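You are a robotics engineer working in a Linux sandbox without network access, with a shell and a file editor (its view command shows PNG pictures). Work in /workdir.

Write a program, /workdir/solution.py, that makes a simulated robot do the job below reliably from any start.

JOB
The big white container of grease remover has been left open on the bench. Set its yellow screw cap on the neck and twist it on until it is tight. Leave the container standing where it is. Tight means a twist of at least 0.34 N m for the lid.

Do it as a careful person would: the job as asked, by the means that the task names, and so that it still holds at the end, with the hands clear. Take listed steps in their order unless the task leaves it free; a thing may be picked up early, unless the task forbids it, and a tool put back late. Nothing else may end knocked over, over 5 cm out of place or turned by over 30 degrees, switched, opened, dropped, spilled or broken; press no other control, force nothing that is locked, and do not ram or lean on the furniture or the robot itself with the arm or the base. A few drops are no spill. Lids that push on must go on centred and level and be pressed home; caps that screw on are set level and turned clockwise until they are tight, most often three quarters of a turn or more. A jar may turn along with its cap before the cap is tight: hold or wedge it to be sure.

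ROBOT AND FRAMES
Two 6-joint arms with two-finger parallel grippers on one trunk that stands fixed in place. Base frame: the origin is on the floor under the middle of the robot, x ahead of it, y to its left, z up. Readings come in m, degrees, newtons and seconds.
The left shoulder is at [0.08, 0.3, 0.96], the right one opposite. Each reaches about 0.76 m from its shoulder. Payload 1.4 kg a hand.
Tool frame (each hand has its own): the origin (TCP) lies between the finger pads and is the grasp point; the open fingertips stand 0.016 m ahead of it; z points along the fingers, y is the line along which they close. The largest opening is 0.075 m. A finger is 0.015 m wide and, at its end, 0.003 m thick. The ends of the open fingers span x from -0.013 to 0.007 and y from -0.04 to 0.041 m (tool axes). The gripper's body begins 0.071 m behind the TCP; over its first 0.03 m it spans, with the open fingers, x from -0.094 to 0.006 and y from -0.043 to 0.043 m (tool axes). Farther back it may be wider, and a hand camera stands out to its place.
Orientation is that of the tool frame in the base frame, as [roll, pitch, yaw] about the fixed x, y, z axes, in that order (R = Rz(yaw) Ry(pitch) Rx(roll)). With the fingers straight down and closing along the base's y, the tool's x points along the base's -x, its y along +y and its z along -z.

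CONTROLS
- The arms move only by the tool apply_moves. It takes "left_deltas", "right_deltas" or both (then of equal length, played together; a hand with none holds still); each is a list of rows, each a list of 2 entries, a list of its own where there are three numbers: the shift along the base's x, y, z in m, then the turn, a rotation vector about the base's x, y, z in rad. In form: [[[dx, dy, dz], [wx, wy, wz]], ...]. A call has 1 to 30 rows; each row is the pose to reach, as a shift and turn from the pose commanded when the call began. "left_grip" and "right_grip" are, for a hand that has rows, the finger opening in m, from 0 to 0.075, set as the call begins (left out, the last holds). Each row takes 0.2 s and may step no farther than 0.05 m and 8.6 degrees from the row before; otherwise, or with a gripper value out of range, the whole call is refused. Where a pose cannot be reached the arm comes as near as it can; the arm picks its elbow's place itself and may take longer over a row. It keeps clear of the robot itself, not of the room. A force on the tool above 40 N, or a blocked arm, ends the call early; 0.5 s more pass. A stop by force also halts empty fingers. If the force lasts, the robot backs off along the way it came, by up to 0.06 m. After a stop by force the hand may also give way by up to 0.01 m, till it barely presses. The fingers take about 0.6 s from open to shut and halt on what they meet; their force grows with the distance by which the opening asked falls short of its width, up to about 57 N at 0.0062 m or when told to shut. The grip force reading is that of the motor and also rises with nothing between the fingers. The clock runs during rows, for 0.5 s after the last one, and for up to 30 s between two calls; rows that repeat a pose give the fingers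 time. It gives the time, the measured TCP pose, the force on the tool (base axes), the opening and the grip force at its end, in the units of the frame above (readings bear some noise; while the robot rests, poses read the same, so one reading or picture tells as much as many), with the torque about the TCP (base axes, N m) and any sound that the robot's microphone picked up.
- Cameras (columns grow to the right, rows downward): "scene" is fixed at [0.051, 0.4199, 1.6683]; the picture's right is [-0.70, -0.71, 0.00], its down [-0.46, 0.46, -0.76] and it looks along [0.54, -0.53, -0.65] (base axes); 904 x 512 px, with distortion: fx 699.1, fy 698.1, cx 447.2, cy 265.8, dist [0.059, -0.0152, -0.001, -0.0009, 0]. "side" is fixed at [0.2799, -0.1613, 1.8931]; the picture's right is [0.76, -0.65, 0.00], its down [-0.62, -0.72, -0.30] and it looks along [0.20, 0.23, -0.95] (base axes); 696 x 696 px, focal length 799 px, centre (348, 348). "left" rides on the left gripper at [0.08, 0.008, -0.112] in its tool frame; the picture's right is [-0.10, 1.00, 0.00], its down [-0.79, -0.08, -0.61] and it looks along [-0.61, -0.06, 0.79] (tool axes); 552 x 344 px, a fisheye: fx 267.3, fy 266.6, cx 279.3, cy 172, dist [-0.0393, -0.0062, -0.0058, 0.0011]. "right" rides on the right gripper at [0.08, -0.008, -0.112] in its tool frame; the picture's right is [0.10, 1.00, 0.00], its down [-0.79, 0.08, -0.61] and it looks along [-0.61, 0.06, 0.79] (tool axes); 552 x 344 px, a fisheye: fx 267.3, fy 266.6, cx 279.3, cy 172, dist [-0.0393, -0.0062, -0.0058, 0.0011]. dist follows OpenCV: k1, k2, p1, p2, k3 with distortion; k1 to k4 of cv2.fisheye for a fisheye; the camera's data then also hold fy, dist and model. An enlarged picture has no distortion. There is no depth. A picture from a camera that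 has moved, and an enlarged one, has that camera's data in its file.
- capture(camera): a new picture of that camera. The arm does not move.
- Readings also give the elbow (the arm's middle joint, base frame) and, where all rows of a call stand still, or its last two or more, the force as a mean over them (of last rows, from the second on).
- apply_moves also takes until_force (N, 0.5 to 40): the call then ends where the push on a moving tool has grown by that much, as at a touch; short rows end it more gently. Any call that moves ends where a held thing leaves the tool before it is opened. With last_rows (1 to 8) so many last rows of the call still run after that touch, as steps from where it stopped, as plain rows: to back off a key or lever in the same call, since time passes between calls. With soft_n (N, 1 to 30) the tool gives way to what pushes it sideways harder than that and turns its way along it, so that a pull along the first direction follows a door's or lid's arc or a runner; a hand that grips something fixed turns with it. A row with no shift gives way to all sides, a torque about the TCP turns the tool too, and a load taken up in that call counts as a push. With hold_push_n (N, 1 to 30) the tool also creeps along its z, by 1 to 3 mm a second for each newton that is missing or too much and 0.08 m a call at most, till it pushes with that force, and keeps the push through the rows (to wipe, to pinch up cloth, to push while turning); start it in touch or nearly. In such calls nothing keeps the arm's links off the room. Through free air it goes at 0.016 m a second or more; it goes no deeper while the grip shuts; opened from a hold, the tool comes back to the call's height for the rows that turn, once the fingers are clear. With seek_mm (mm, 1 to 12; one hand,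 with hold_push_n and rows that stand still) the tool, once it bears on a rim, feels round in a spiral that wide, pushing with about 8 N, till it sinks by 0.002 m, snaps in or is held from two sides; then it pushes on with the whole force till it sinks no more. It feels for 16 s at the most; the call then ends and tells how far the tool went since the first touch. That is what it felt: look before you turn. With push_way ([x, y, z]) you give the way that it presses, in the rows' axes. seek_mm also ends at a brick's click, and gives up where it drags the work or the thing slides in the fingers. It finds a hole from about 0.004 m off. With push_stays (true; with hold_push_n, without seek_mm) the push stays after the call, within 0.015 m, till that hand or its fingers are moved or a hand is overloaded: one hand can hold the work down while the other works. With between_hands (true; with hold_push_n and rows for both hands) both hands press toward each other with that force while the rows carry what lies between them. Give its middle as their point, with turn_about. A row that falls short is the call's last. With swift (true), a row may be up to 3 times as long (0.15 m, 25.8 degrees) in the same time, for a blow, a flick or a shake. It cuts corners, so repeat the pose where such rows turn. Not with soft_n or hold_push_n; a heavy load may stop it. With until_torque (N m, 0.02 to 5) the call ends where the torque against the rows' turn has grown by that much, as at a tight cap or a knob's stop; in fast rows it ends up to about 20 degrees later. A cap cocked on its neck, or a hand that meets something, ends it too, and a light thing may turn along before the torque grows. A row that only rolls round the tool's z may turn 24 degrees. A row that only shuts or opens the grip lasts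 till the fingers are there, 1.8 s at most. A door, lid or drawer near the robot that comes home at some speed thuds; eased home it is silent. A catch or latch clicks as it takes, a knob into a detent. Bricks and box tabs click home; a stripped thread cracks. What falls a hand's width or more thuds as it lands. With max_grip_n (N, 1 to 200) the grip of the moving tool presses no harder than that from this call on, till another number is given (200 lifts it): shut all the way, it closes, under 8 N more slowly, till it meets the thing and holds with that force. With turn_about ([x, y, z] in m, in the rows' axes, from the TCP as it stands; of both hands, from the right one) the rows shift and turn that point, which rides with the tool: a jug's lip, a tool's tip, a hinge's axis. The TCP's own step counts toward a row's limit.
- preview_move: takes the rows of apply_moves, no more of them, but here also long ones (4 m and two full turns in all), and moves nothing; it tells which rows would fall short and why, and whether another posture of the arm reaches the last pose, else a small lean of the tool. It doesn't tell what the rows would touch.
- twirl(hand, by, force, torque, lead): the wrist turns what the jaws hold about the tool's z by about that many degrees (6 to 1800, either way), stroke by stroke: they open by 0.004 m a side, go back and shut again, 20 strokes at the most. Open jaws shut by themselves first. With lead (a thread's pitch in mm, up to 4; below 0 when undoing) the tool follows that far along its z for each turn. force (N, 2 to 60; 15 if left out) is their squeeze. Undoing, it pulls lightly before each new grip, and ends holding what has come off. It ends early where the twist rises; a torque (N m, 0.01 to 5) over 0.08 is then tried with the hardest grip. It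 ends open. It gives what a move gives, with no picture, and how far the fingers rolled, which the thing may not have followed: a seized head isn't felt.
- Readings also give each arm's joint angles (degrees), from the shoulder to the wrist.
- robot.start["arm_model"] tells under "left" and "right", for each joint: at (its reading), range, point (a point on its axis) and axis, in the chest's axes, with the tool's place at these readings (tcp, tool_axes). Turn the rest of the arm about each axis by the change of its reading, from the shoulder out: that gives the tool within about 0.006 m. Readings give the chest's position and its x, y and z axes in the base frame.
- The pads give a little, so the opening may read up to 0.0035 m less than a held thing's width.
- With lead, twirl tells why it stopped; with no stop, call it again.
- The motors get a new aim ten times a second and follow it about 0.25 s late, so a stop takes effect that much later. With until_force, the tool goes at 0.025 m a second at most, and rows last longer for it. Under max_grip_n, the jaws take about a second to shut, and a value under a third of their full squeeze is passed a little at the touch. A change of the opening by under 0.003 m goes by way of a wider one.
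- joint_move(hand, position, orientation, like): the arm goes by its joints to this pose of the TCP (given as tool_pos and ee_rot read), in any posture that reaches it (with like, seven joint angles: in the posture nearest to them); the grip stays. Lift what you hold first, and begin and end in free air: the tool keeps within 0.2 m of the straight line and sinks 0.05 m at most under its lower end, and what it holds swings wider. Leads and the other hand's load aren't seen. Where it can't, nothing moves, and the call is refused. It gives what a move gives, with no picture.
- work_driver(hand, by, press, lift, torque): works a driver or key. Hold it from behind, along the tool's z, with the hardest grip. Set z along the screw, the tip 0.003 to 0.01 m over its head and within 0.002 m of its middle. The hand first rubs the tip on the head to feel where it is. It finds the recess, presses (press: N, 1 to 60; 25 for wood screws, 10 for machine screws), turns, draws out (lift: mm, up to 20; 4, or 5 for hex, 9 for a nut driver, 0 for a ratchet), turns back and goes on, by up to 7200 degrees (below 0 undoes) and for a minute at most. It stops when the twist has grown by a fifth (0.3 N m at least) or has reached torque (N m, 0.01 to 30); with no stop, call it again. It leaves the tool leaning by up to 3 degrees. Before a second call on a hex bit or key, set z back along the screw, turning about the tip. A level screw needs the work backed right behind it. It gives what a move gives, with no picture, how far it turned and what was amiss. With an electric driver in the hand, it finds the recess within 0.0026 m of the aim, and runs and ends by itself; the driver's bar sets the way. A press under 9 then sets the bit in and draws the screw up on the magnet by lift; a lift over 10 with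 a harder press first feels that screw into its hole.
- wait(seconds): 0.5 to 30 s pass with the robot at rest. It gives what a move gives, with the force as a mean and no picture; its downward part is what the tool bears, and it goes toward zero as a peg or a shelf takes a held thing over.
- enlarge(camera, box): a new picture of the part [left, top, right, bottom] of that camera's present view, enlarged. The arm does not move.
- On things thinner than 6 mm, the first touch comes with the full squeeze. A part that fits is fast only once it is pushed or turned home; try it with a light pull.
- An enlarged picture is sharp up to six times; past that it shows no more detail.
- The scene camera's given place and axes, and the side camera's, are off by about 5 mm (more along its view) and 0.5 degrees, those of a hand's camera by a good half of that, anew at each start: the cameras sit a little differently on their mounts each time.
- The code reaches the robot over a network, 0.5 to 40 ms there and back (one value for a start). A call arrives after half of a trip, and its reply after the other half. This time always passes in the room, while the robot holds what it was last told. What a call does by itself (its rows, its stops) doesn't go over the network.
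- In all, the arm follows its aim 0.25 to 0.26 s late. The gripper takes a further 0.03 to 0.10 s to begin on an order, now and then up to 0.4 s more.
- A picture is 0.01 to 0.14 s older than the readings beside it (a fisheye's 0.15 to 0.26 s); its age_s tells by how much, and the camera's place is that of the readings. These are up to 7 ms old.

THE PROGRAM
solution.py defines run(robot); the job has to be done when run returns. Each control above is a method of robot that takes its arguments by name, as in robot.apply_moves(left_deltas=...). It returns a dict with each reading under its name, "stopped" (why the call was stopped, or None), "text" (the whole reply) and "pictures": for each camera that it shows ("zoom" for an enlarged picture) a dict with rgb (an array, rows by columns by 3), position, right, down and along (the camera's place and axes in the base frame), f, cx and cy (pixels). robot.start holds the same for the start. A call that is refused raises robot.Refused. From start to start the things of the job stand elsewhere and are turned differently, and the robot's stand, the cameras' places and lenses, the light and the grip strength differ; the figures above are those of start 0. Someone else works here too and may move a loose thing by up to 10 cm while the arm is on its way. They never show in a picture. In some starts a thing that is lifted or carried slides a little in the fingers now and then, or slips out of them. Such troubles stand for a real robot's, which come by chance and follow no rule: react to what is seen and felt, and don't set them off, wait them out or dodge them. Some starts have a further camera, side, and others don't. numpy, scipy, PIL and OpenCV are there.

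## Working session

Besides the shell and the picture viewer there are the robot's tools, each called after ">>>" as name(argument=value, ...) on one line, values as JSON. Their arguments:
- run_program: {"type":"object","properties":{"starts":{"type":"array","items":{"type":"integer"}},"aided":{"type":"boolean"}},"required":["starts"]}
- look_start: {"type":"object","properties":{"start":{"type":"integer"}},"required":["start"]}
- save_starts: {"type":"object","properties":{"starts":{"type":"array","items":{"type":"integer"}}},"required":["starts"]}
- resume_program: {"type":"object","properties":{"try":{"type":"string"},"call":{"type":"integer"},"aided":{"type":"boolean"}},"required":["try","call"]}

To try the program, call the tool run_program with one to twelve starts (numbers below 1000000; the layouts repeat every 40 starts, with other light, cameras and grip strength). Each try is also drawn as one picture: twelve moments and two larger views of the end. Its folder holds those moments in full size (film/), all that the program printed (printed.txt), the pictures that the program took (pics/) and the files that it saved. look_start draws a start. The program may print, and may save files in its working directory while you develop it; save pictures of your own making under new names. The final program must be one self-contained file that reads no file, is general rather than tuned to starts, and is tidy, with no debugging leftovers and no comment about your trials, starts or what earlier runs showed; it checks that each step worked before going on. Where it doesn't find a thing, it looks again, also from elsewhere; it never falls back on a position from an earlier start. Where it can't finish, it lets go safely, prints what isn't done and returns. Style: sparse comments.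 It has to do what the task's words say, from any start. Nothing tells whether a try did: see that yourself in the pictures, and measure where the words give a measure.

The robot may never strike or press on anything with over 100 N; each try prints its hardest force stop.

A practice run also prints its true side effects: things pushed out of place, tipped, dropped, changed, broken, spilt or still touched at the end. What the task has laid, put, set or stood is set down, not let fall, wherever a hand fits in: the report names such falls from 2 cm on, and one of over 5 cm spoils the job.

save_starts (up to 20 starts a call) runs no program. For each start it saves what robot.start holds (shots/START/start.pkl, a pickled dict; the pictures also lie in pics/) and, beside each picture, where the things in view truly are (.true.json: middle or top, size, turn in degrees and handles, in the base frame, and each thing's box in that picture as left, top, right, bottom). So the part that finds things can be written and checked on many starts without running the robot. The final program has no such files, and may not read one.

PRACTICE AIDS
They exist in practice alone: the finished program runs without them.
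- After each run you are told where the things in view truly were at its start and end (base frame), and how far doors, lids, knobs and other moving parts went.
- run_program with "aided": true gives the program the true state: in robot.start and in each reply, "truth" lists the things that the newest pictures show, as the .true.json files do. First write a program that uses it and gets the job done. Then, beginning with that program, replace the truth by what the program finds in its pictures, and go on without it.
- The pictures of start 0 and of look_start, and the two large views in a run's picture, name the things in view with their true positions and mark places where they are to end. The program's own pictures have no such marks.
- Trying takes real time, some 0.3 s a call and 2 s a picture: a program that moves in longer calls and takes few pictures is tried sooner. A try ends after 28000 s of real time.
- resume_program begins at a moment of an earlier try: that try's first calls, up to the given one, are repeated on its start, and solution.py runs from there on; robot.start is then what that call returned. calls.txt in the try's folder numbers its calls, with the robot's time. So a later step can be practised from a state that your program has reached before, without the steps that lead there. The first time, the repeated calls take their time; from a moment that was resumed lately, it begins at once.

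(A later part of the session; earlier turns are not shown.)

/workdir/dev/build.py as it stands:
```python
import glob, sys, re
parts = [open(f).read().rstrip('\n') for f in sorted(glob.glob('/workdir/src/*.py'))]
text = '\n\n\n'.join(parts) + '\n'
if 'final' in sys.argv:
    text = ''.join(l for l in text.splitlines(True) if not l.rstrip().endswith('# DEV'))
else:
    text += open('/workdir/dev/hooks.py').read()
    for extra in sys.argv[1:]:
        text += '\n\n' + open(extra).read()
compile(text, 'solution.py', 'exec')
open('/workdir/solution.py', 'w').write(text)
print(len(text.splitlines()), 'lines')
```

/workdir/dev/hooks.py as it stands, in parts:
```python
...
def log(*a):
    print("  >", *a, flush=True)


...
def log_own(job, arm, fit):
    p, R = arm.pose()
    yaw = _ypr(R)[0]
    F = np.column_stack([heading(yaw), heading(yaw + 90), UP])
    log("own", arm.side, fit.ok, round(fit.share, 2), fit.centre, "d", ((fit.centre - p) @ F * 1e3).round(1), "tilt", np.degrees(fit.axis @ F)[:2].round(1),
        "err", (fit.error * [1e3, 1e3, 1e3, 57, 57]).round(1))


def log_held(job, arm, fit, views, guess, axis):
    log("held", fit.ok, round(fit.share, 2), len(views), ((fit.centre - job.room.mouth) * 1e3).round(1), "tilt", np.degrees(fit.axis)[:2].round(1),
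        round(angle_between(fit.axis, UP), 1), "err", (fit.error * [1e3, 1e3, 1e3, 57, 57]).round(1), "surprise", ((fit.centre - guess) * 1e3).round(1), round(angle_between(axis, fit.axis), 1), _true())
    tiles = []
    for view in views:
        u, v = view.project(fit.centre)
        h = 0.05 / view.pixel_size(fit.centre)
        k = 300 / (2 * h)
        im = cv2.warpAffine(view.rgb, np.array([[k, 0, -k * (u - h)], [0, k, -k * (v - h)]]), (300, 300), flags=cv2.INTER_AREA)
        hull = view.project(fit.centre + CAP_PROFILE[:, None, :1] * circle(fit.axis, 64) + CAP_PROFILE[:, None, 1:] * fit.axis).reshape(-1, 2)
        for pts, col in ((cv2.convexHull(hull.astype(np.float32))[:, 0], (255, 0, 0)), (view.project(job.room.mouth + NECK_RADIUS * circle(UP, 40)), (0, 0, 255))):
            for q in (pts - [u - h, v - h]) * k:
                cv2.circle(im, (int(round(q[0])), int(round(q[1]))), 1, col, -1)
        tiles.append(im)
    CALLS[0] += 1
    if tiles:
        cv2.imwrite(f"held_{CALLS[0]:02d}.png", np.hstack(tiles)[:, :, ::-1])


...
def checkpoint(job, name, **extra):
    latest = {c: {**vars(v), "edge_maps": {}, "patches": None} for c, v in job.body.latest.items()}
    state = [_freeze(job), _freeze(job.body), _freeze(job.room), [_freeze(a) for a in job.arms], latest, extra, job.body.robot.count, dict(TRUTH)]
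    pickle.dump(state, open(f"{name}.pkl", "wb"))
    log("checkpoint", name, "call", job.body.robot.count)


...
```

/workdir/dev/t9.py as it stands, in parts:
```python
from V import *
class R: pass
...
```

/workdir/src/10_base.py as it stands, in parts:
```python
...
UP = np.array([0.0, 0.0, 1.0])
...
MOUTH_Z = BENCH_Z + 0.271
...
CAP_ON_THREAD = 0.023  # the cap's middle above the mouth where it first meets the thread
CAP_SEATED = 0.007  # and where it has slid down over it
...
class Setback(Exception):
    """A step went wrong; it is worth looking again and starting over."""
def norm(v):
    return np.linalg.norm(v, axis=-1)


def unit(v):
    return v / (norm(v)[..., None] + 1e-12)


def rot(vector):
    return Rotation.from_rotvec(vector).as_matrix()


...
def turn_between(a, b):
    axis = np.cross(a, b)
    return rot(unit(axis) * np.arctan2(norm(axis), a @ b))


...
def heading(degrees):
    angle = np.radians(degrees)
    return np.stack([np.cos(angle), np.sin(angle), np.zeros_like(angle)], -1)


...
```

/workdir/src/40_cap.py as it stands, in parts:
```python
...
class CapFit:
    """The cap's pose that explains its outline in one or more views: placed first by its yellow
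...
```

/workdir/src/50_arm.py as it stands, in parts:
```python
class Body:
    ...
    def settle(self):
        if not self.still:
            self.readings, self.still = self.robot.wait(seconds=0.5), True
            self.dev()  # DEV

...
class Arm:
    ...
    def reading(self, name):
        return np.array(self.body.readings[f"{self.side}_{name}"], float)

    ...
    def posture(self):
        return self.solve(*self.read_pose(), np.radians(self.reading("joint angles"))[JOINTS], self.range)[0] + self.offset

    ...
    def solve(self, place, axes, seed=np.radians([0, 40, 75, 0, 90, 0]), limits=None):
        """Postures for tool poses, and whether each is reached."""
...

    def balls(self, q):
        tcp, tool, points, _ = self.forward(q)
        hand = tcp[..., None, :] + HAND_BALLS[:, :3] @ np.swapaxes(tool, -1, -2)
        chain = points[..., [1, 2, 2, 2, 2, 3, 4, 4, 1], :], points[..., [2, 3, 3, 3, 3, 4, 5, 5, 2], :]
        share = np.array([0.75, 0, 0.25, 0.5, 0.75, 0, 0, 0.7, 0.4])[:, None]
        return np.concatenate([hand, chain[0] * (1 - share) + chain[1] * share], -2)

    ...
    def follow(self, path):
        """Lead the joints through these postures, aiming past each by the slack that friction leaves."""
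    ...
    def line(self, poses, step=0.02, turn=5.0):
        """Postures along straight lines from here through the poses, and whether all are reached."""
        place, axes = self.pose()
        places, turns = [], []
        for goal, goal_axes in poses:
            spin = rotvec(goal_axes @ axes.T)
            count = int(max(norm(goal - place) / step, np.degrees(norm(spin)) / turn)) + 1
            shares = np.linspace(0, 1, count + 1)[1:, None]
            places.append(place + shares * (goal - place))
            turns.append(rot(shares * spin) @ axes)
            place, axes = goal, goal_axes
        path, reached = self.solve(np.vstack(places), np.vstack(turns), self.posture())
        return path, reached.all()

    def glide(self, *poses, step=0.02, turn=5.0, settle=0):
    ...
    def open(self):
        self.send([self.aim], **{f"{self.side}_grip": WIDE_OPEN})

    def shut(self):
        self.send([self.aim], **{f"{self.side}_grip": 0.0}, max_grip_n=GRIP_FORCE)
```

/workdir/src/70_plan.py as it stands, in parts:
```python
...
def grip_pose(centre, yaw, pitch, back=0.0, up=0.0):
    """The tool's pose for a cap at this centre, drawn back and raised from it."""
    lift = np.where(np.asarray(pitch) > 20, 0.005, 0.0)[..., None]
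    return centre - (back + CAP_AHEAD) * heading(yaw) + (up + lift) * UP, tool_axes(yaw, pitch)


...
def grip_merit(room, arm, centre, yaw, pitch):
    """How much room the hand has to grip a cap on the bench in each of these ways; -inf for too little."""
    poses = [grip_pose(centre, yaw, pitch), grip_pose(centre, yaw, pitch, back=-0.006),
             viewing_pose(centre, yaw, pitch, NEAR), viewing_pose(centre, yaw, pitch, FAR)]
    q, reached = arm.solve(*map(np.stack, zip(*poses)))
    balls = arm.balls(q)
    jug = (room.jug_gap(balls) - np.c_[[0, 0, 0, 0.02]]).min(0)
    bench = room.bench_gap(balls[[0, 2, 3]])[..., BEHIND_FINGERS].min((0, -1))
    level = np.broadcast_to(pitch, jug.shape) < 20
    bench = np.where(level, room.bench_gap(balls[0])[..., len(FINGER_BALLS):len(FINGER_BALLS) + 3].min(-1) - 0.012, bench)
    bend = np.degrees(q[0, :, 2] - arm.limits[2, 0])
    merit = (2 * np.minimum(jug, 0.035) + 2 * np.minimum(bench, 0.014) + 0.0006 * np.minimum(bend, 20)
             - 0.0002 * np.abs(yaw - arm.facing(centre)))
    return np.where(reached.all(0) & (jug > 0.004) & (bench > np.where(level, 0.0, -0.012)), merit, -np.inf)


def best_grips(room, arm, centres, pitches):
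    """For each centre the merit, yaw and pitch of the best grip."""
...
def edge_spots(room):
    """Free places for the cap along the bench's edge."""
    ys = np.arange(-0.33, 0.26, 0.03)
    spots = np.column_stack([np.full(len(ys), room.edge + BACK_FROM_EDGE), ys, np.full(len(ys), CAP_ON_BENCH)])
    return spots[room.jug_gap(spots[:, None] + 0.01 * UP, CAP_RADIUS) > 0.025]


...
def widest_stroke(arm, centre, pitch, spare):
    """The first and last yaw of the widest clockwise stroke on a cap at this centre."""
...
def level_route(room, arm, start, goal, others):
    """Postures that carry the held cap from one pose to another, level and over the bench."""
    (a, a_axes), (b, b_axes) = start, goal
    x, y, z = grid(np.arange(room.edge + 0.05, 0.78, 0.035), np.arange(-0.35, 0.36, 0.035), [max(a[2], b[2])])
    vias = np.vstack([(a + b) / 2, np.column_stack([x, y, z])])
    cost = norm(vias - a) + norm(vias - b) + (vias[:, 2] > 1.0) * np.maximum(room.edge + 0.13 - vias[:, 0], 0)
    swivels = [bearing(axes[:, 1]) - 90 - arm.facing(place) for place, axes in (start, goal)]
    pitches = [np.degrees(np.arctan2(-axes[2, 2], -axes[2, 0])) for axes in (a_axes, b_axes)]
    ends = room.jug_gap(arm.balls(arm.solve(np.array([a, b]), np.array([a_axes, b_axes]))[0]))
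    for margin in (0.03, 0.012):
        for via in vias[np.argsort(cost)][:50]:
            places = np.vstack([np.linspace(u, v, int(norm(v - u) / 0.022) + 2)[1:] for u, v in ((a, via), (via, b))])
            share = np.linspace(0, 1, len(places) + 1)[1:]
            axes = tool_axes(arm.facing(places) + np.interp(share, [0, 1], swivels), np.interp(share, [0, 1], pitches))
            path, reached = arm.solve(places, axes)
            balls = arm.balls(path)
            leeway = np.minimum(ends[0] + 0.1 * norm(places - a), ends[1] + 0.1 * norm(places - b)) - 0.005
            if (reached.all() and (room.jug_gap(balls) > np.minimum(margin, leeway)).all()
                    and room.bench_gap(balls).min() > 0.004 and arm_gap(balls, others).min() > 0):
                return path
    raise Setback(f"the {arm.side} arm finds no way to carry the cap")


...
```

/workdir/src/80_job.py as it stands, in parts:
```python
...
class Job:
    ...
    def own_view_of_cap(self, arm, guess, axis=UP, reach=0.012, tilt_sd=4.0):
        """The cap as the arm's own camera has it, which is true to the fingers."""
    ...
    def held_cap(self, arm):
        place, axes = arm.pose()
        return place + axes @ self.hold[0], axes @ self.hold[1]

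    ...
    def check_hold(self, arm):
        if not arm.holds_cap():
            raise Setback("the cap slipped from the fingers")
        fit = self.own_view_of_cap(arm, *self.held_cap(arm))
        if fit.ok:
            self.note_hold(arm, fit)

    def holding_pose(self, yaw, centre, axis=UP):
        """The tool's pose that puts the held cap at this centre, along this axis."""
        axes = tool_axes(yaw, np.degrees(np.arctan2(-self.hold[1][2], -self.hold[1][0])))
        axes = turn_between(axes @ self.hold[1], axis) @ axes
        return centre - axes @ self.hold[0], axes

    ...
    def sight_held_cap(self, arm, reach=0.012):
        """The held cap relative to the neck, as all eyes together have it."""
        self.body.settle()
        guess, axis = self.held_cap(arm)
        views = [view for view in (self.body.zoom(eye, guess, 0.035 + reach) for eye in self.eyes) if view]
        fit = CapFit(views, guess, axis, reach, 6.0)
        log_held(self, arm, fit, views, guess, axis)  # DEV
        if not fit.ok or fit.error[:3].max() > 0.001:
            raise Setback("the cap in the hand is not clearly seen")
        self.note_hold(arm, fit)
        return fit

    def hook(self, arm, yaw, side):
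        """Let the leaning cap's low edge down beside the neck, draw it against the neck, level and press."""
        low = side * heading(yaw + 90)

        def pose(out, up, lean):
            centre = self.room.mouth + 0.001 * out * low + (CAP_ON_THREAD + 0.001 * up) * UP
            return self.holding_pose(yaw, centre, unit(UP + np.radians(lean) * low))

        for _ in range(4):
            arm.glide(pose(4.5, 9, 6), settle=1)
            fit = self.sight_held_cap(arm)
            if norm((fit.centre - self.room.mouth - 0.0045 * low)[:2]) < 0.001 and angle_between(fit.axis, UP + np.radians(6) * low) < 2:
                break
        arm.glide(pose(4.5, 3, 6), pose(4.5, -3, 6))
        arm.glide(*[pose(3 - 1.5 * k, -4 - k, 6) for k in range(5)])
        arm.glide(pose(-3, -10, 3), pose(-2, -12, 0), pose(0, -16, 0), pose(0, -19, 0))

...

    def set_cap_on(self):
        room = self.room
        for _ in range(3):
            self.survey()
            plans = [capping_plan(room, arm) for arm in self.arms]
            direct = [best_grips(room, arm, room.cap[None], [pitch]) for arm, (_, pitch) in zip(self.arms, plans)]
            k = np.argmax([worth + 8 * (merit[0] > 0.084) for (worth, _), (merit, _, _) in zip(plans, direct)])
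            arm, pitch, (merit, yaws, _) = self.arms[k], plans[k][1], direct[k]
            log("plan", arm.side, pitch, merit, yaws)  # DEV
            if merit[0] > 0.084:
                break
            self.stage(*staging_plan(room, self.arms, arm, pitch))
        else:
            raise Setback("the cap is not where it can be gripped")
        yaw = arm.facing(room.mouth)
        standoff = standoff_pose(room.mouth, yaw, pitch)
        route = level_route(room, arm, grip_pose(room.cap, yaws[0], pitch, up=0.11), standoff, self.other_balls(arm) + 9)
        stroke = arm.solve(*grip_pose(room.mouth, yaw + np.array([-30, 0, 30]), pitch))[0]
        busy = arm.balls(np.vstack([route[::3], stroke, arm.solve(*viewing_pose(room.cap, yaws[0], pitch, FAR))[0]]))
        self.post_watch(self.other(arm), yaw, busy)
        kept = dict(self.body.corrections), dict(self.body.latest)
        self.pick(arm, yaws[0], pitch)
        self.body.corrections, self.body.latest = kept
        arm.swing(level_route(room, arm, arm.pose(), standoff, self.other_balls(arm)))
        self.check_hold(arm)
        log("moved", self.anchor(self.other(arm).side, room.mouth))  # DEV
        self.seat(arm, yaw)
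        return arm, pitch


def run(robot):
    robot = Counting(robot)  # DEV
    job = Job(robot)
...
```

View /workdir/dev/v.png

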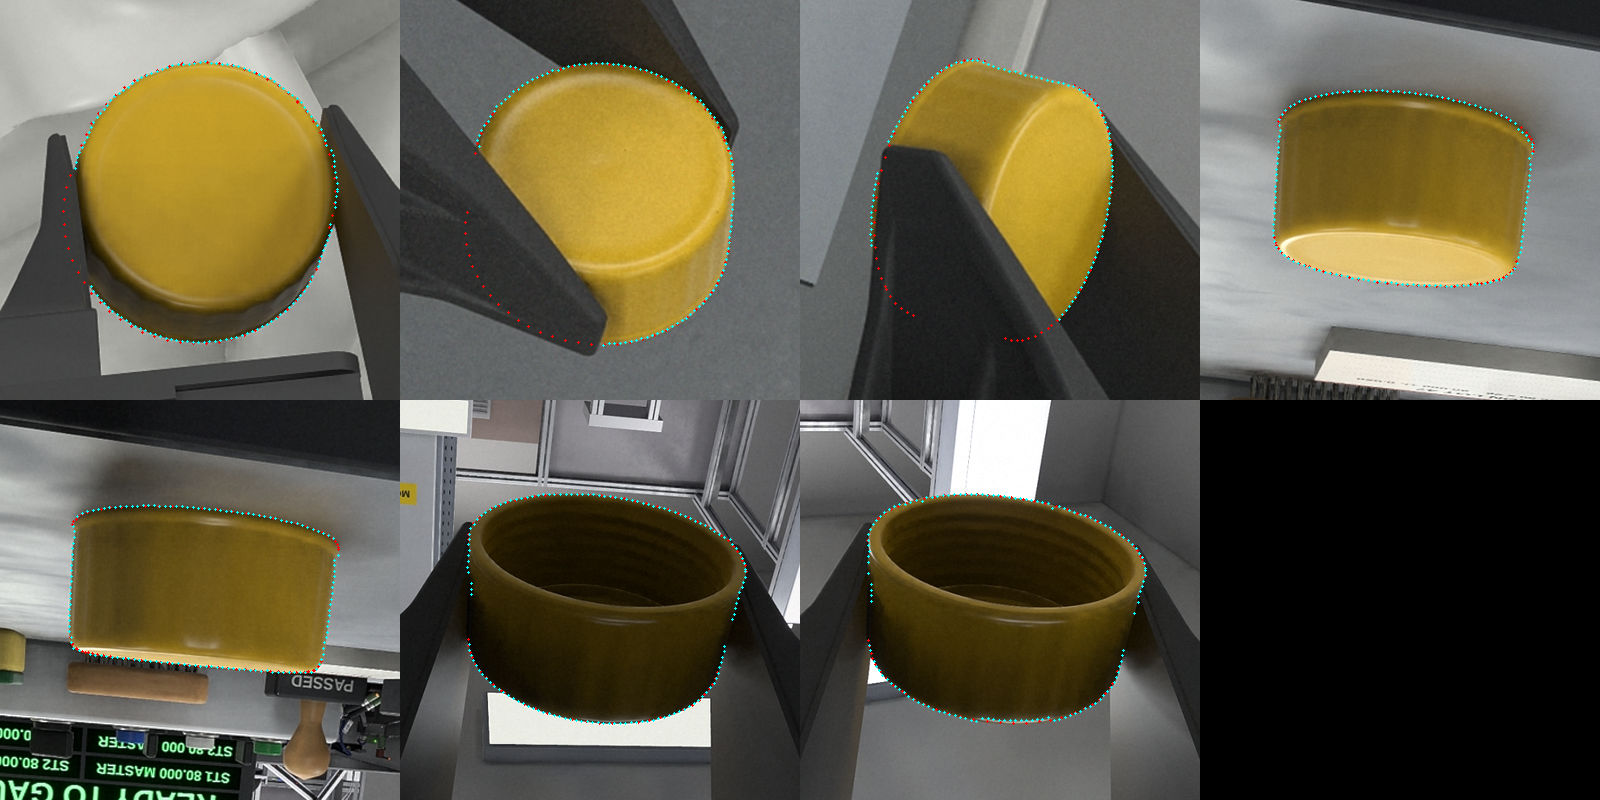

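```bash
cd /workdir; python - <<'EOF'
def sub(f,a,b):
    s=open(f).read(); assert s.count(a)==1,(f,a,s.count(a)); open(f,'w').write(s.replace(a,b))
f='src/50_arm.py'
sub(f,'''    def balls(self, q):''','''    def solve_near(self, places, axes):
        """Postures for a row of poses; where one is out of reach, the hand's pitch gives way."""
        q, reached = self.solve(places, axes, self.posture())
        for dip in sorted(np.r_[-12:0, 1:13], key=abs):
            if reached.all():
                break
            left = np.flatnonzero(~reached)
            q[left], reached[left] = self.solve(places[left], axes[left] @ rot([0, np.radians(dip), 0]), q[left])
        return q, reached.all()

    def balls(self, q):''')
sub(f,'''        path, reached = self.solve(np.vstack(places), np.vstack(turns), self.posture())
        return path, reached.all()
''','''        return self.solve_near(np.vstack(places), np.vstack(turns))
''')
f='src/70_plan.py'
sub(f,'''    bend = np.degrees(q[0, :, 2] - arm.limits[2, 0])
    merit = (2 * np.minimum(jug, 0.035) + 2 * np.minimum(bench, 0.014) + 0.0006 * np.minimum(bend, 20)
''','''    play = np.degrees(np.minimum(q[0] - arm.limits[:, 0], arm.limits[:, 1] - q[0])) / [1, 1, 3, 1, 1, 1]
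    merit = (2 * np.minimum(jug, 0.035) + 2 * np.minimum(bench, 0.014) + 0.002 * np.minimum(play.min(-1), 6)
''')
sub(f,'''            path, reached = arm.solve(places, axes)
            balls = arm.balls(path)
''','''            path, reached = arm.solve_near(places, axes)
            balls = arm.balls(path)
''')
sub(f,"if (reached.all() and (room.jug_gap","if (reached and (room.jug_gap")
f='src/80_job.py'
s=open(f).read()
i=s.index('    def hook(self'); j=s.index('    def set_cap_on')
s=s[:i]+'''    def pose_at_neck(self, yaw, up, out=(0, 0), lean=(0, 0)):
        """The tool's pose with the cap this far (mm) over the thread, shifted (mm) and leant (degrees) ahead and left."""
        ways = heading(yaw + np.array([0, 90]))
        centre = self.room.mouth + (CAP_ON_THREAD + 0.001 * up) * UP + 0.001 * np.dot(out, ways)
        return self.holding_pose(yaw, centre, unit(UP + np.radians(lean) @ ways))

    def align(self, arm, yaw):
        """Bring the cap level and just over the neck."""
        for up in (16, 8, 8, 8, 8):
            arm.glide(self.pose_at_neck(yaw, up))
            fit = self.sight_held_cap(arm)
            if up == 8 and norm((fit.centre - self.room.mouth)[:2]) < 0.0013:
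                return

    def seat(self, arm, yaw):
        """Set the cap on the neck and rock it round under a light push till it slides down."""
        self.sight_held_cap(arm, 0.03)
        for attempt in range(5):
            self.align(arm, yaw)
            hold = self.hold
            arm.glide(self.pose_at_neck(yaw, 2), self.pose_at_neck(yaw, -5))
            for push in (6, 12, 16):
                ring = heading(np.linspace(0, 360 * (-1)**attempt, 13))[:, :2]
                arm.glide(*[self.pose_at_neck(yaw, -push, -way * [3, 5 if push == 6 else 2], 4 * way) for way in ring])
                arm.glide(self.pose_at_neck(yaw, -12), self.pose_at_neck(yaw, -16 if push == 6 else -20))
                fit = self.sight_held_cap(arm, 0.02)
                self.hold = hold
                height = fit.centre[2] - MOUTH_Z
                if height < CAP_SEATED + 0.003:
                    return
                if height > CAP_ON_THREAD - 0.002:
                    break
            arm.glide(self.pose_at_neck(yaw, 0), self.pose_at_neck(yaw, 16))
            self.check_hold(arm)
        raise Setback("the cap does not go over the neck")

    def sight_seated_cap(self, arm, guess, axis):
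        fit = self.own_view_of_cap(arm, guess, axis, tilt_sd=3.0)
        if not fit.ok:
            raise Setback("the cap is not seen on the neck")
        return np.array([fit.centre, fit.axis])

    def tighten(self, arm, yaw, pitch):
        """Turn the cap stroke by stroke. The hand's camera finds the cap's axis at both ends of each."""
        arm.follow(arm.posture()[None])
        arm.open()
        head = tail = self.sight_seated_cap(arm, *self.held_cap(arm))
        first, last = widest_stroke(arm, head[0], min(pitch, 5), 0.004)
        log("stroke", first, yaw, last)  # DEV

        def pose(at, press=0.0):
            centre, axis = tail + (head - tail) * (at - last) / (first - last)
            place, axes = grip_pose(np.zeros(3), at, pitch)
            lean = turn_between(UP, unit(axis))
            return centre + lean @ place - press * UP, lean @ axes

        def arc(start, end):
            return [pose(at) for at in np.linspace(start, end, int(abs(end - start) / 6) + 2)]

        def twist():
            return arm.reading("moment")[2]

        arm.glide(pose(yaw))
        idle = []
        for at in np.linspace(yaw, last, 5)[1:]:
            arm.glide(pose(at))
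            idle.append(twist())
        log("idle", idle)  # DEV
        at = last
        for stroke in range(14):
            tail = self.sight_seated_cap(arm, *tail)
            arm.glide(*arc(at, first), turn=7)
            head = self.sight_seated_cap(arm, *head)
            arm.glide(pose(first))
            arm.shut()
            at, past = first, 0
            while at > last:
                at = max(at - (3 if past else 6), last)
                arm.glide(pose(at, 0.012 if past > 7 else 0), turn=7)
                past += twist() - np.mean(idle) > 0.25
                if past > 12:
                    break
            arm.follow(arm.posture()[None])
            arm.open()
            if past > 6:
                break

'''+s[j:]
s=s.replace('''        self.seat(arm, yaw)
        return arm, pitch
''','''        self.seat(arm, yaw)
        self.body.still = False; self.body.settle()  # DEV
        checkpoint(self, "seated", k=self.arms.index(arm), yaw=yaw, pitch=pitch)  # DEV
        self.tighten(arm, yaw, pitch)
        return arm, pitch
''')
s=s.replace('''            k = np.argmax([worth + 8 * (merit[0] > 0.084) for (worth, _), (merit, _, _) in zip(plans, direct)])
''','''            ready = [merit[0] > best_grips(room, arm, edge_spots(room), [pitch])[0].max() - 0.018
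                     for arm, (_, pitch), (merit, _, _) in zip(self.arms, plans, direct)]
            k = np.argmax([worth + 8 * done for (worth, _), done in zip(plans, ready)])
''').replace("            if merit[0] > 0.084:\n","            if ready[k]:\n")
s=s.replace("fit = CapFit(views, guess, axis, reach, 6.0)","fit = CapFit(views, guess, axis, reach, 4.0)")
open(f,'w').write(s)
f='dev/hooks.py'
sub(f,'''"err", (fit.error * [1e3, 1e3, 1e3, 57, 57]).round(1))
''','''"" if fit.ok else getattr(fit, "spills", ""))
''')
sub(f,'''log("held", fit.ok, round(fit.share, 2), len(views),''','''log("held", fit.ok, np.round(getattr(fit, "shares", 0), 2),''')
sub(f,''' "err", (fit.error * [1e3, 1e3, 1e3, 57, 57]).round(1), "surprise"''',''' "err", (fit.error[:3].max() * 1e3).round(1), "surprise"''')
EOF
python dev/build.py; cd dev; sed -i 's/^from V import \*/from V import *\nlog=lambda *a:None/' t9.py; python t9.py 0 1 4 5 9 18 19 20 28 35| cut -c1-150
```

```text
1315 lines
 0 l:80/8 r:74/2 direct 0.046 r p47 40 -0.05->-0.06 r4 m0.107 route 20 watch 438 D0.48 el34 az98 gap0.085 23 1.2
 1 l:80/8 r:-22/2 direct 0.043 l p47 48 0.13->0.12 r4 m0.110 route 13 watch 781 D0.39 el30 az90 gap0.071 25 1.6
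 4 l:62/2 r:-22/2 direct -inf r p47 0 -0.09->-0.06 r4 m0.091 route 15 watch 890 D0.31 el33 az91 gap0.071 24 1.8
 5 l:44/2 r:-22/2 direct -inf r p40 -16 0.03->0.06 r4 m0.093 route 12 watch 908 D0.29 el29 az96 gap0.071 26 1.7
 9 l:77/5 r:80/8 direct 0.082 r p55 0 -0.24->-0.24 r4 m0.110 route 15 watch 814 D0.25 el35 az-105 gap0.063 21 1.3
18 l:51/2 r:-22/2 direct -inf r p47 0 -0.09->-0.06 r4 m0.091 route 15 watch 877 D0.46 el37 az76 gap0.079 23 1.7
19 l:72/2 r:60/2 direct -inf r p47 0 -0.21->-0.15 r4 m0.087 route 18 watch 682 D0.40 el32 az113 gap0.109 22 1.6
20 l:68/2 r:-22/2 direct -inf r p35 0 -0.14->-0.06 r8 m0.091 route 15 watch 853 D0.28 el36 az101 gap0.074 24 1.8
28 l:51/2 r:-22/2 direct -inf r p40 0 -0.07->-0.09 r4 m0.091 route 16 watch 820 D0.50 el35 az86 gap0.095 23 1.6
35 l:70/2 r:-22/2 direct -inf r p55 0 -0.18->-0.15 r4 m0.090 route 17 watch 752 D0.32 el30 az101 gap0.057 22 1.6
```

>>> run_program(starts=[5,9], aided=true)

```text
start 5: the program ran to its end; ended at 165 s after 193 calls; force stops 0; side effects: none; picture: runs/020_start5/film.png
truly, at the start (base frame, m): grease remover container middle [0.754, 0.102, 0.941], turned 78.0 degrees; lid middle [0.63, 0.033, 0.811], turned -90.0 degrees; tool drawer middle [0.703, -0.13, 0.687], slid to 0.0 (shut 0.0, open 0.36)
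truly, at the end (base frame, m): grease remover container middle [0.761, 0.106, 0.941], turned 44.0 degrees; lid middle [0.761, 0.106, 1.077], turned 123.0 degrees; height gauge lever middle [0.948, 0.007, 0.938], turned to -0.0 degrees (shut 0.0, open 60.0); gauge platen middle [0.95, 0.05, 0.838], slid to -0.0 (shut 0.0, open 0.055); height gauge middle [0.97, 0.05, 0.905], turned -90.0 degrees; height gauge zero button middle [1.035, 0.095, 0.839], slid to -0.0 (shut 0.0, open 0.004); rubber stamp middle [0.97, -0.095, 0.839], turned -90.0 degrees; inspection pad middle [0.862, -0.15, 0.804], turned -87.0 degrees; gauge start button middle [1.075, -0.095, 0.864], slid to -0.0 (shut 0.0, open 0.004)
truly, parts that move: tool drawer slides from 0 (shut) to 360 (open) mm: 0 at the start, 0 to 0 on the way, 0 at the end; height gauge lever turns from 0 (shut) to 60 (open) degrees: -0 at the start, -0 to -0 on the way, -0 at the end; gauge platen slides from 0 (shut) to 55 (open) mm: -0 at the start, -0 to -0 on the way, -0 at the end; height gauge zero button slides from 0 (shut) to 4 (open) mm: -0 at the start, -0 to -0 on the way, -0 at the end; gauge start button slides from 0 (shut) to 4 (open) mm: -0 at the start, -0 to -0 on the way, -0 at the end; mastering button slides from 0 (shut) to 4 (open) mm: -0 at the start, -0 to -0 on the way, -0 at the end
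102] y78.0 t0  
t150 l n1 [0.7495 0.0973 1.0882] [10.6 -2.1 -2.9] F[-6  3  0] Mz-0.15 w46.1 lid rel[1 0 6] y171.0 t0 jug[0.754 0.102] y78.0 t0  
t151 l n1 [0.7501 0.0996 1.0826] [ 6.  -1.  -2.1] F[17 -7 -1] Mz0.33 w46.1 lid rel[0 0 6] y167.0 t0 jug[0.757 0.104] y74.0 t0  
t152 l n2 [0.7508 0.1023 1.0904] [ 3.4 -1.8 -2.2] F[ 1 -1  0] Mz0.36 w46.1 lid rel[0 0 6] y164.0 t0 jug[0.757 0.104] y73.0 t0  
t153 l n1 [0.7501 0.1014 1.0912] [ 0.1 -1.8 -1.9] F[12 -5  0] Mz0.33 w46.1 lid rel[0 0 6] y161.0 t0 jug[0.757 0.105] y70.0 t0  
t154 l n1 [0.7514 0.1036 1.0916] [-2.6 -1.4 -1.5] F[16 -7  0] Mz0.44 w46.1 lid rel[0 0 6] y158.0 t0 jug[0.758 0.106] y68.0 t0  
t154 l n1 [0.7519 0.1031 1.0917] [-5.6 -1.4 -1.3] F[12 -5  0] Mz0.40 w46.1 lid rel[0 0 6] y155.0 t0 jug[0.759 0.106] y66.0 t0  
t155 l n1 [0.7519 0.1027 1.0913] [-8.7 -1.  -0.8] F[ 0 -1 -2] Mz0.33 w46.1 lid rel[0 0 6] y152.0 t0 jug[0.76 0.107] y63.0 t0  
t156 l n1 [0.7525 0.1027 1.092 ] [-11.4  -1.1  -0.6] F[ 4 -2 -2] Mz0.33 w46.1 lid rel[0 0 6] y150.0 t0 jug[0.761 0.107] y61.0 t0  
t157 l n1 [0.7522 0.1028 1.0917] [-14.7  -0.4  -0.2] F[-2 -1 -2] Mz0.29 w46.1 lid rel[0 0 6] y146.0 t0 jug[0.76 0.107] y59.0 t0  
t158 l n1 [0.7516 0.1039 1.0915] [-17.4   0.3   0.1] F[-11   2  -6] Mz0.34 w46.1 lid rel[0 0 6] y144.0 t0 jug[0.759 0.107] y56.0 t0  
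t158 l n1 [0.7522 0.101  1.0901] [-21.   -0.7   0.7] F[10 -2  5] Mz0.16 w46.1 lid rel[0 0 6] y140.0 t0 jug[0.76 0.107] y55.0 t0  
t159 l n1 [0.7525 0.1021 1.0895] [-23.5  -0.5   0.9] F[-10   2   0] Mz0.33 w46.1 lid rel[0 0 6] y137.0 t0 jug[0.761 0.107] y53.0 t0  
t160 l n1 [0.7539 0.1026 1.0892] [-26.5  -0.2   1.2] F[-15   3   0] Mz0.43 w46.1 lid rel[0 0 6] y134.0 t0 jug[0.762 0.107] y50.0 t0  
t160 l n1 [0.7557 0.1027 1.0902] [-29.2   0.2   1.6] F[ 4 -1 -1] Mz0.33 w46.1 lid rel[0 0 6] y132.0 t0 jug[0.763 0.108] y48.0 t0  
t161 l n1 [0.7564 0.1028 1.0895] [-32.1   0.5   1.8] F[-16   2   0] Mz0.32 w46.1 lid rel[0 0 6] y129.0 t0 jug[0.763 0.107] y46.0 t0  
t162 l n1 [0.7571 0.1027 1.0997] [-35.1  -0.4   2.7] F[-14   1  -1] Mz0.16 w46.1 lid rel[0 1 6] y126.0 t0 jug[0.762 0.106] y45.0 t0  
t163 l n1 [0.7577 0.101  1.1136] [-36.8  -1.9   3.9] F[-12   1   0] Mz0.18 w46.1 lid rel[-2 0 7] y124.0 t1 jug[0.76 0.105] y43.0 t1  
t164 l n1 [0.7619 0.1017 1.0934] [-36.6  -0.7   2.4] F[12 -3  0] Mz0.12 w45.8 lid rel[0 0 6] y123.0 t0 jug[0.761 0.106] y44.0 t0  
t165 l n1 [0.7598 0.1015 1.1039] [-37.   -1.4   3.4] F[13 -2  2] Mz0.05 w74.9 lid rel[0 0 6] y123.0 t0 jug[0.761 0.106] y44.0 t0

start 9: the program ran to its end; ended at 61 s after 66 calls; force stops 0; side effects: degreaser/cap is still touched; picture: runs/020_start9/film.png
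truly, at the start (base frame, m): grease remover container middle [0.63, -0.05, 0.941], turned -132.0 degrees; lid middle [0.63, -0.243, 0.811], turned -90.0 degrees; tool drawer middle [0.703, -0.13, 0.687], slid to 0.0 (shut 0.0, open 0.36)
truly, at the end (base frame, m): grease remover container middle [0.63, -0.05, 0.941], turned -132.0 degrees; lid middle [0.555, -0.081, 1.125], turned -73.0 degrees; height gauge lever middle [0.948, 0.007, 0.938], turned to -0.0 degrees (shut 0.0, open 60.0)
truly, parts that move: tool drawer slides from 0 (shut) to 360 (open) mm: 0 at the start, 0 to 0 on the way, 0 at the end; air valve turns from 0 (shut) to 90 (open) degrees: 0 at the start, 0 to 0 on the way, 0 at the end; height gauge lever turns from 0 (shut) to 60 (open) degrees: -0 at the start, -0 to -0 on the way, -0 at the end; gauge platen slides from 0 (shut) to 55 (open) mm: -0 at the start, -0 to -0 on the way, -0 at the end; belt speed dial turns from 0 (shut) to 120 (open) degrees: 60 at the start, 60 to 60 on the way, 60 at the end; reset button slides from 0 (shut) to 4 (open) mm: -0 at the start, -0 to -0 on the way, -0 at the end
9 -0.0496  1.0722] 0.95 228 [ 0.5901 -0.2412  0.811 ]
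  > jug scene 0.61 [ 0.63   -0.0475  1.071 ] [ 0.6288 -0.0455  1.064 ] 0.96 228 [ 0.5842 -0.2374  0.811 ]
  > survey 0.5340000000000003 [ 0.6344 -0.0496  1.071 ] 228 [ 0.5901 -0.2412  0.811 ]
  > plan right 8 [0.11] [6.3174]
  > neck side [ 0.6339 -0.0496  1.0721] [ 0.     -0.0001  1.    ] 0.95
  > neck scene [ 0.6287 -0.0455  1.0639] [-0.0003  0.      1.    ] 0.98
t38 l n24 [0.5619 0.1052 1.2073] [-134.    99.4   57.1] F[ 0  1 -4] Mz0.03 w75.1 lid [0.584 -0.241 0.811] y-90.0 t0 jug[0.63 -0.05] y-132.0 t0  
  > neck left [ 0.6442 -0.0983  1.0323] [ 0.096  -0.2036  0.9743] 0.69
  > neck left [ 0.6307 -0.0397  1.0757] [ 0.0073 -0.0174  0.9998] 0.61
t44 r n22 [ 0.4833 -0.2518  0.889 ] [ 6.2 27.6  2. ] F[ 3  0 -1] Mz-0.01 w75.1 lid [0.584 -0.241 0.811] y-90.0 t0 jug[0.63 -0.05] y-132.0 t0  
  > jug side 0.61 [ 0.635 -0.05   1.071] [ 0.6339 -0.0496  1.0722] 0.95 228 [ 0.5902 -0.2412  0.811 ]
  > own right True 0.97 [ 0.5893 -0.2399  0.8093] d [104.8   0.7 -83.6] tilt [ 0.1 -0.5] 
  > calibrate right [ 0.8 -1.3  1.7] [ 0.4 -0.4  0.2 -1.1  1.2 -2. ] [ 0.   0.  -0.  -0.1 -0. ]
t48 r n5 [ 0.5636 -0.243   0.846 ] [ 6.1 27.3  2.1] F[-6  0  3] Mz-0.02 w75.1 lid [0.584 -0.241 0.811] y-90.0 t0 jug[0.63 -0.05] y-132.0 t0  
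  > own right True 0.95 [ 0.5907 -0.2418  0.8119] d [ 24.2  -1.3 -40.3] tilt [-0.1 -0.1] 
  > calibrate right [-0.5  0.6 -0.9] [ 0.5 -0.3  0.2 -1.1  1.1 -2.2] [-0. -0.  0.  0. -0.]
t51 r n6 [ 0.5869 -0.2406  0.8049] [6.5 9.  2.4] F[-3  0  4] Mz0.01 w75.1 lid [0.584 -0.241 0.811] y-90.0 t0 jug[0.63 -0.05] y-132.0 t0  
t53 r n1 [ 0.5873 -0.2414  0.8053] [6.5 9.  2.5] F[-1  2  0] Mz-0.03 w46.4 lid [0.584 -0.24 0.811] y-90.0 t0 jug[0.63 -0.05] y-132.0 t0  
t55 r n7 [ 0.5884 -0.2416  0.9163] [6.6 8.6 2.5] F[-1  0 -4] Mz0.00 w46.4 lid [0.584 -0.241 0.922] y-90.0 t0 jug[0.63 -0.05] y-132.0 t0  
  > own right True 0.84 [ 0.5901 -0.2404  0.9228] d [0.9 1.3 0.5] tilt [-0.2 -0.1] 
t60 r n15 [ 0.5598 -0.0824  1.1206] [23.7  8.7  2. ] F[7 2 2] Mz0.04 w46.4 lid rel[-75 -31 54] y-73.0 t1 jug[0.63 -0.05] y-132.0 t0  
  > own right True 0.83 [ 0.5606 -0.0813  1.1263] d [0.9 0.8 0.2] tilt [-0.3  0.8] 
  > neck left [ 0.6343 -0.0473  1.0712] [-0.0001 -0.0013  1.    ] 0.63
  > moved 0.0009612158521554435
  > held False [0.2  0.17 0.  ] [-73.5 -33.2  64.7] tilt [-0.7  0.3] 0.8 err 1.0 surprise [ 0.2 -1.5  9.4] 0.3 lid rel[-75 -31 54] y-73.0 t1 jug[0.63 -0.05] y-132.0 t0
Not done: the cap in the hand is not clearly seen
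```

```bash
cd /workdir; d=$(ls -d runs/*_start9 | tail -1); echo $d; sed -n '/moved/,$p' $d/printed.txt | cut -c1-190
```

```text
runs/020_start9
  > moved 0.0009612158521554435
  > held False [0.2  0.17 0.  ] [-73.5 -33.2  64.7] tilt [-0.7  0.3] 0.8 err 1.0 surprise [ 0.2 -1.5  9.4] 0.3 lid rel[-75 -31 54] y-73.0 t1 jug[0.63 -0.05] y-132.0 t0
Not done: the cap in the hand is not clearly seen
```

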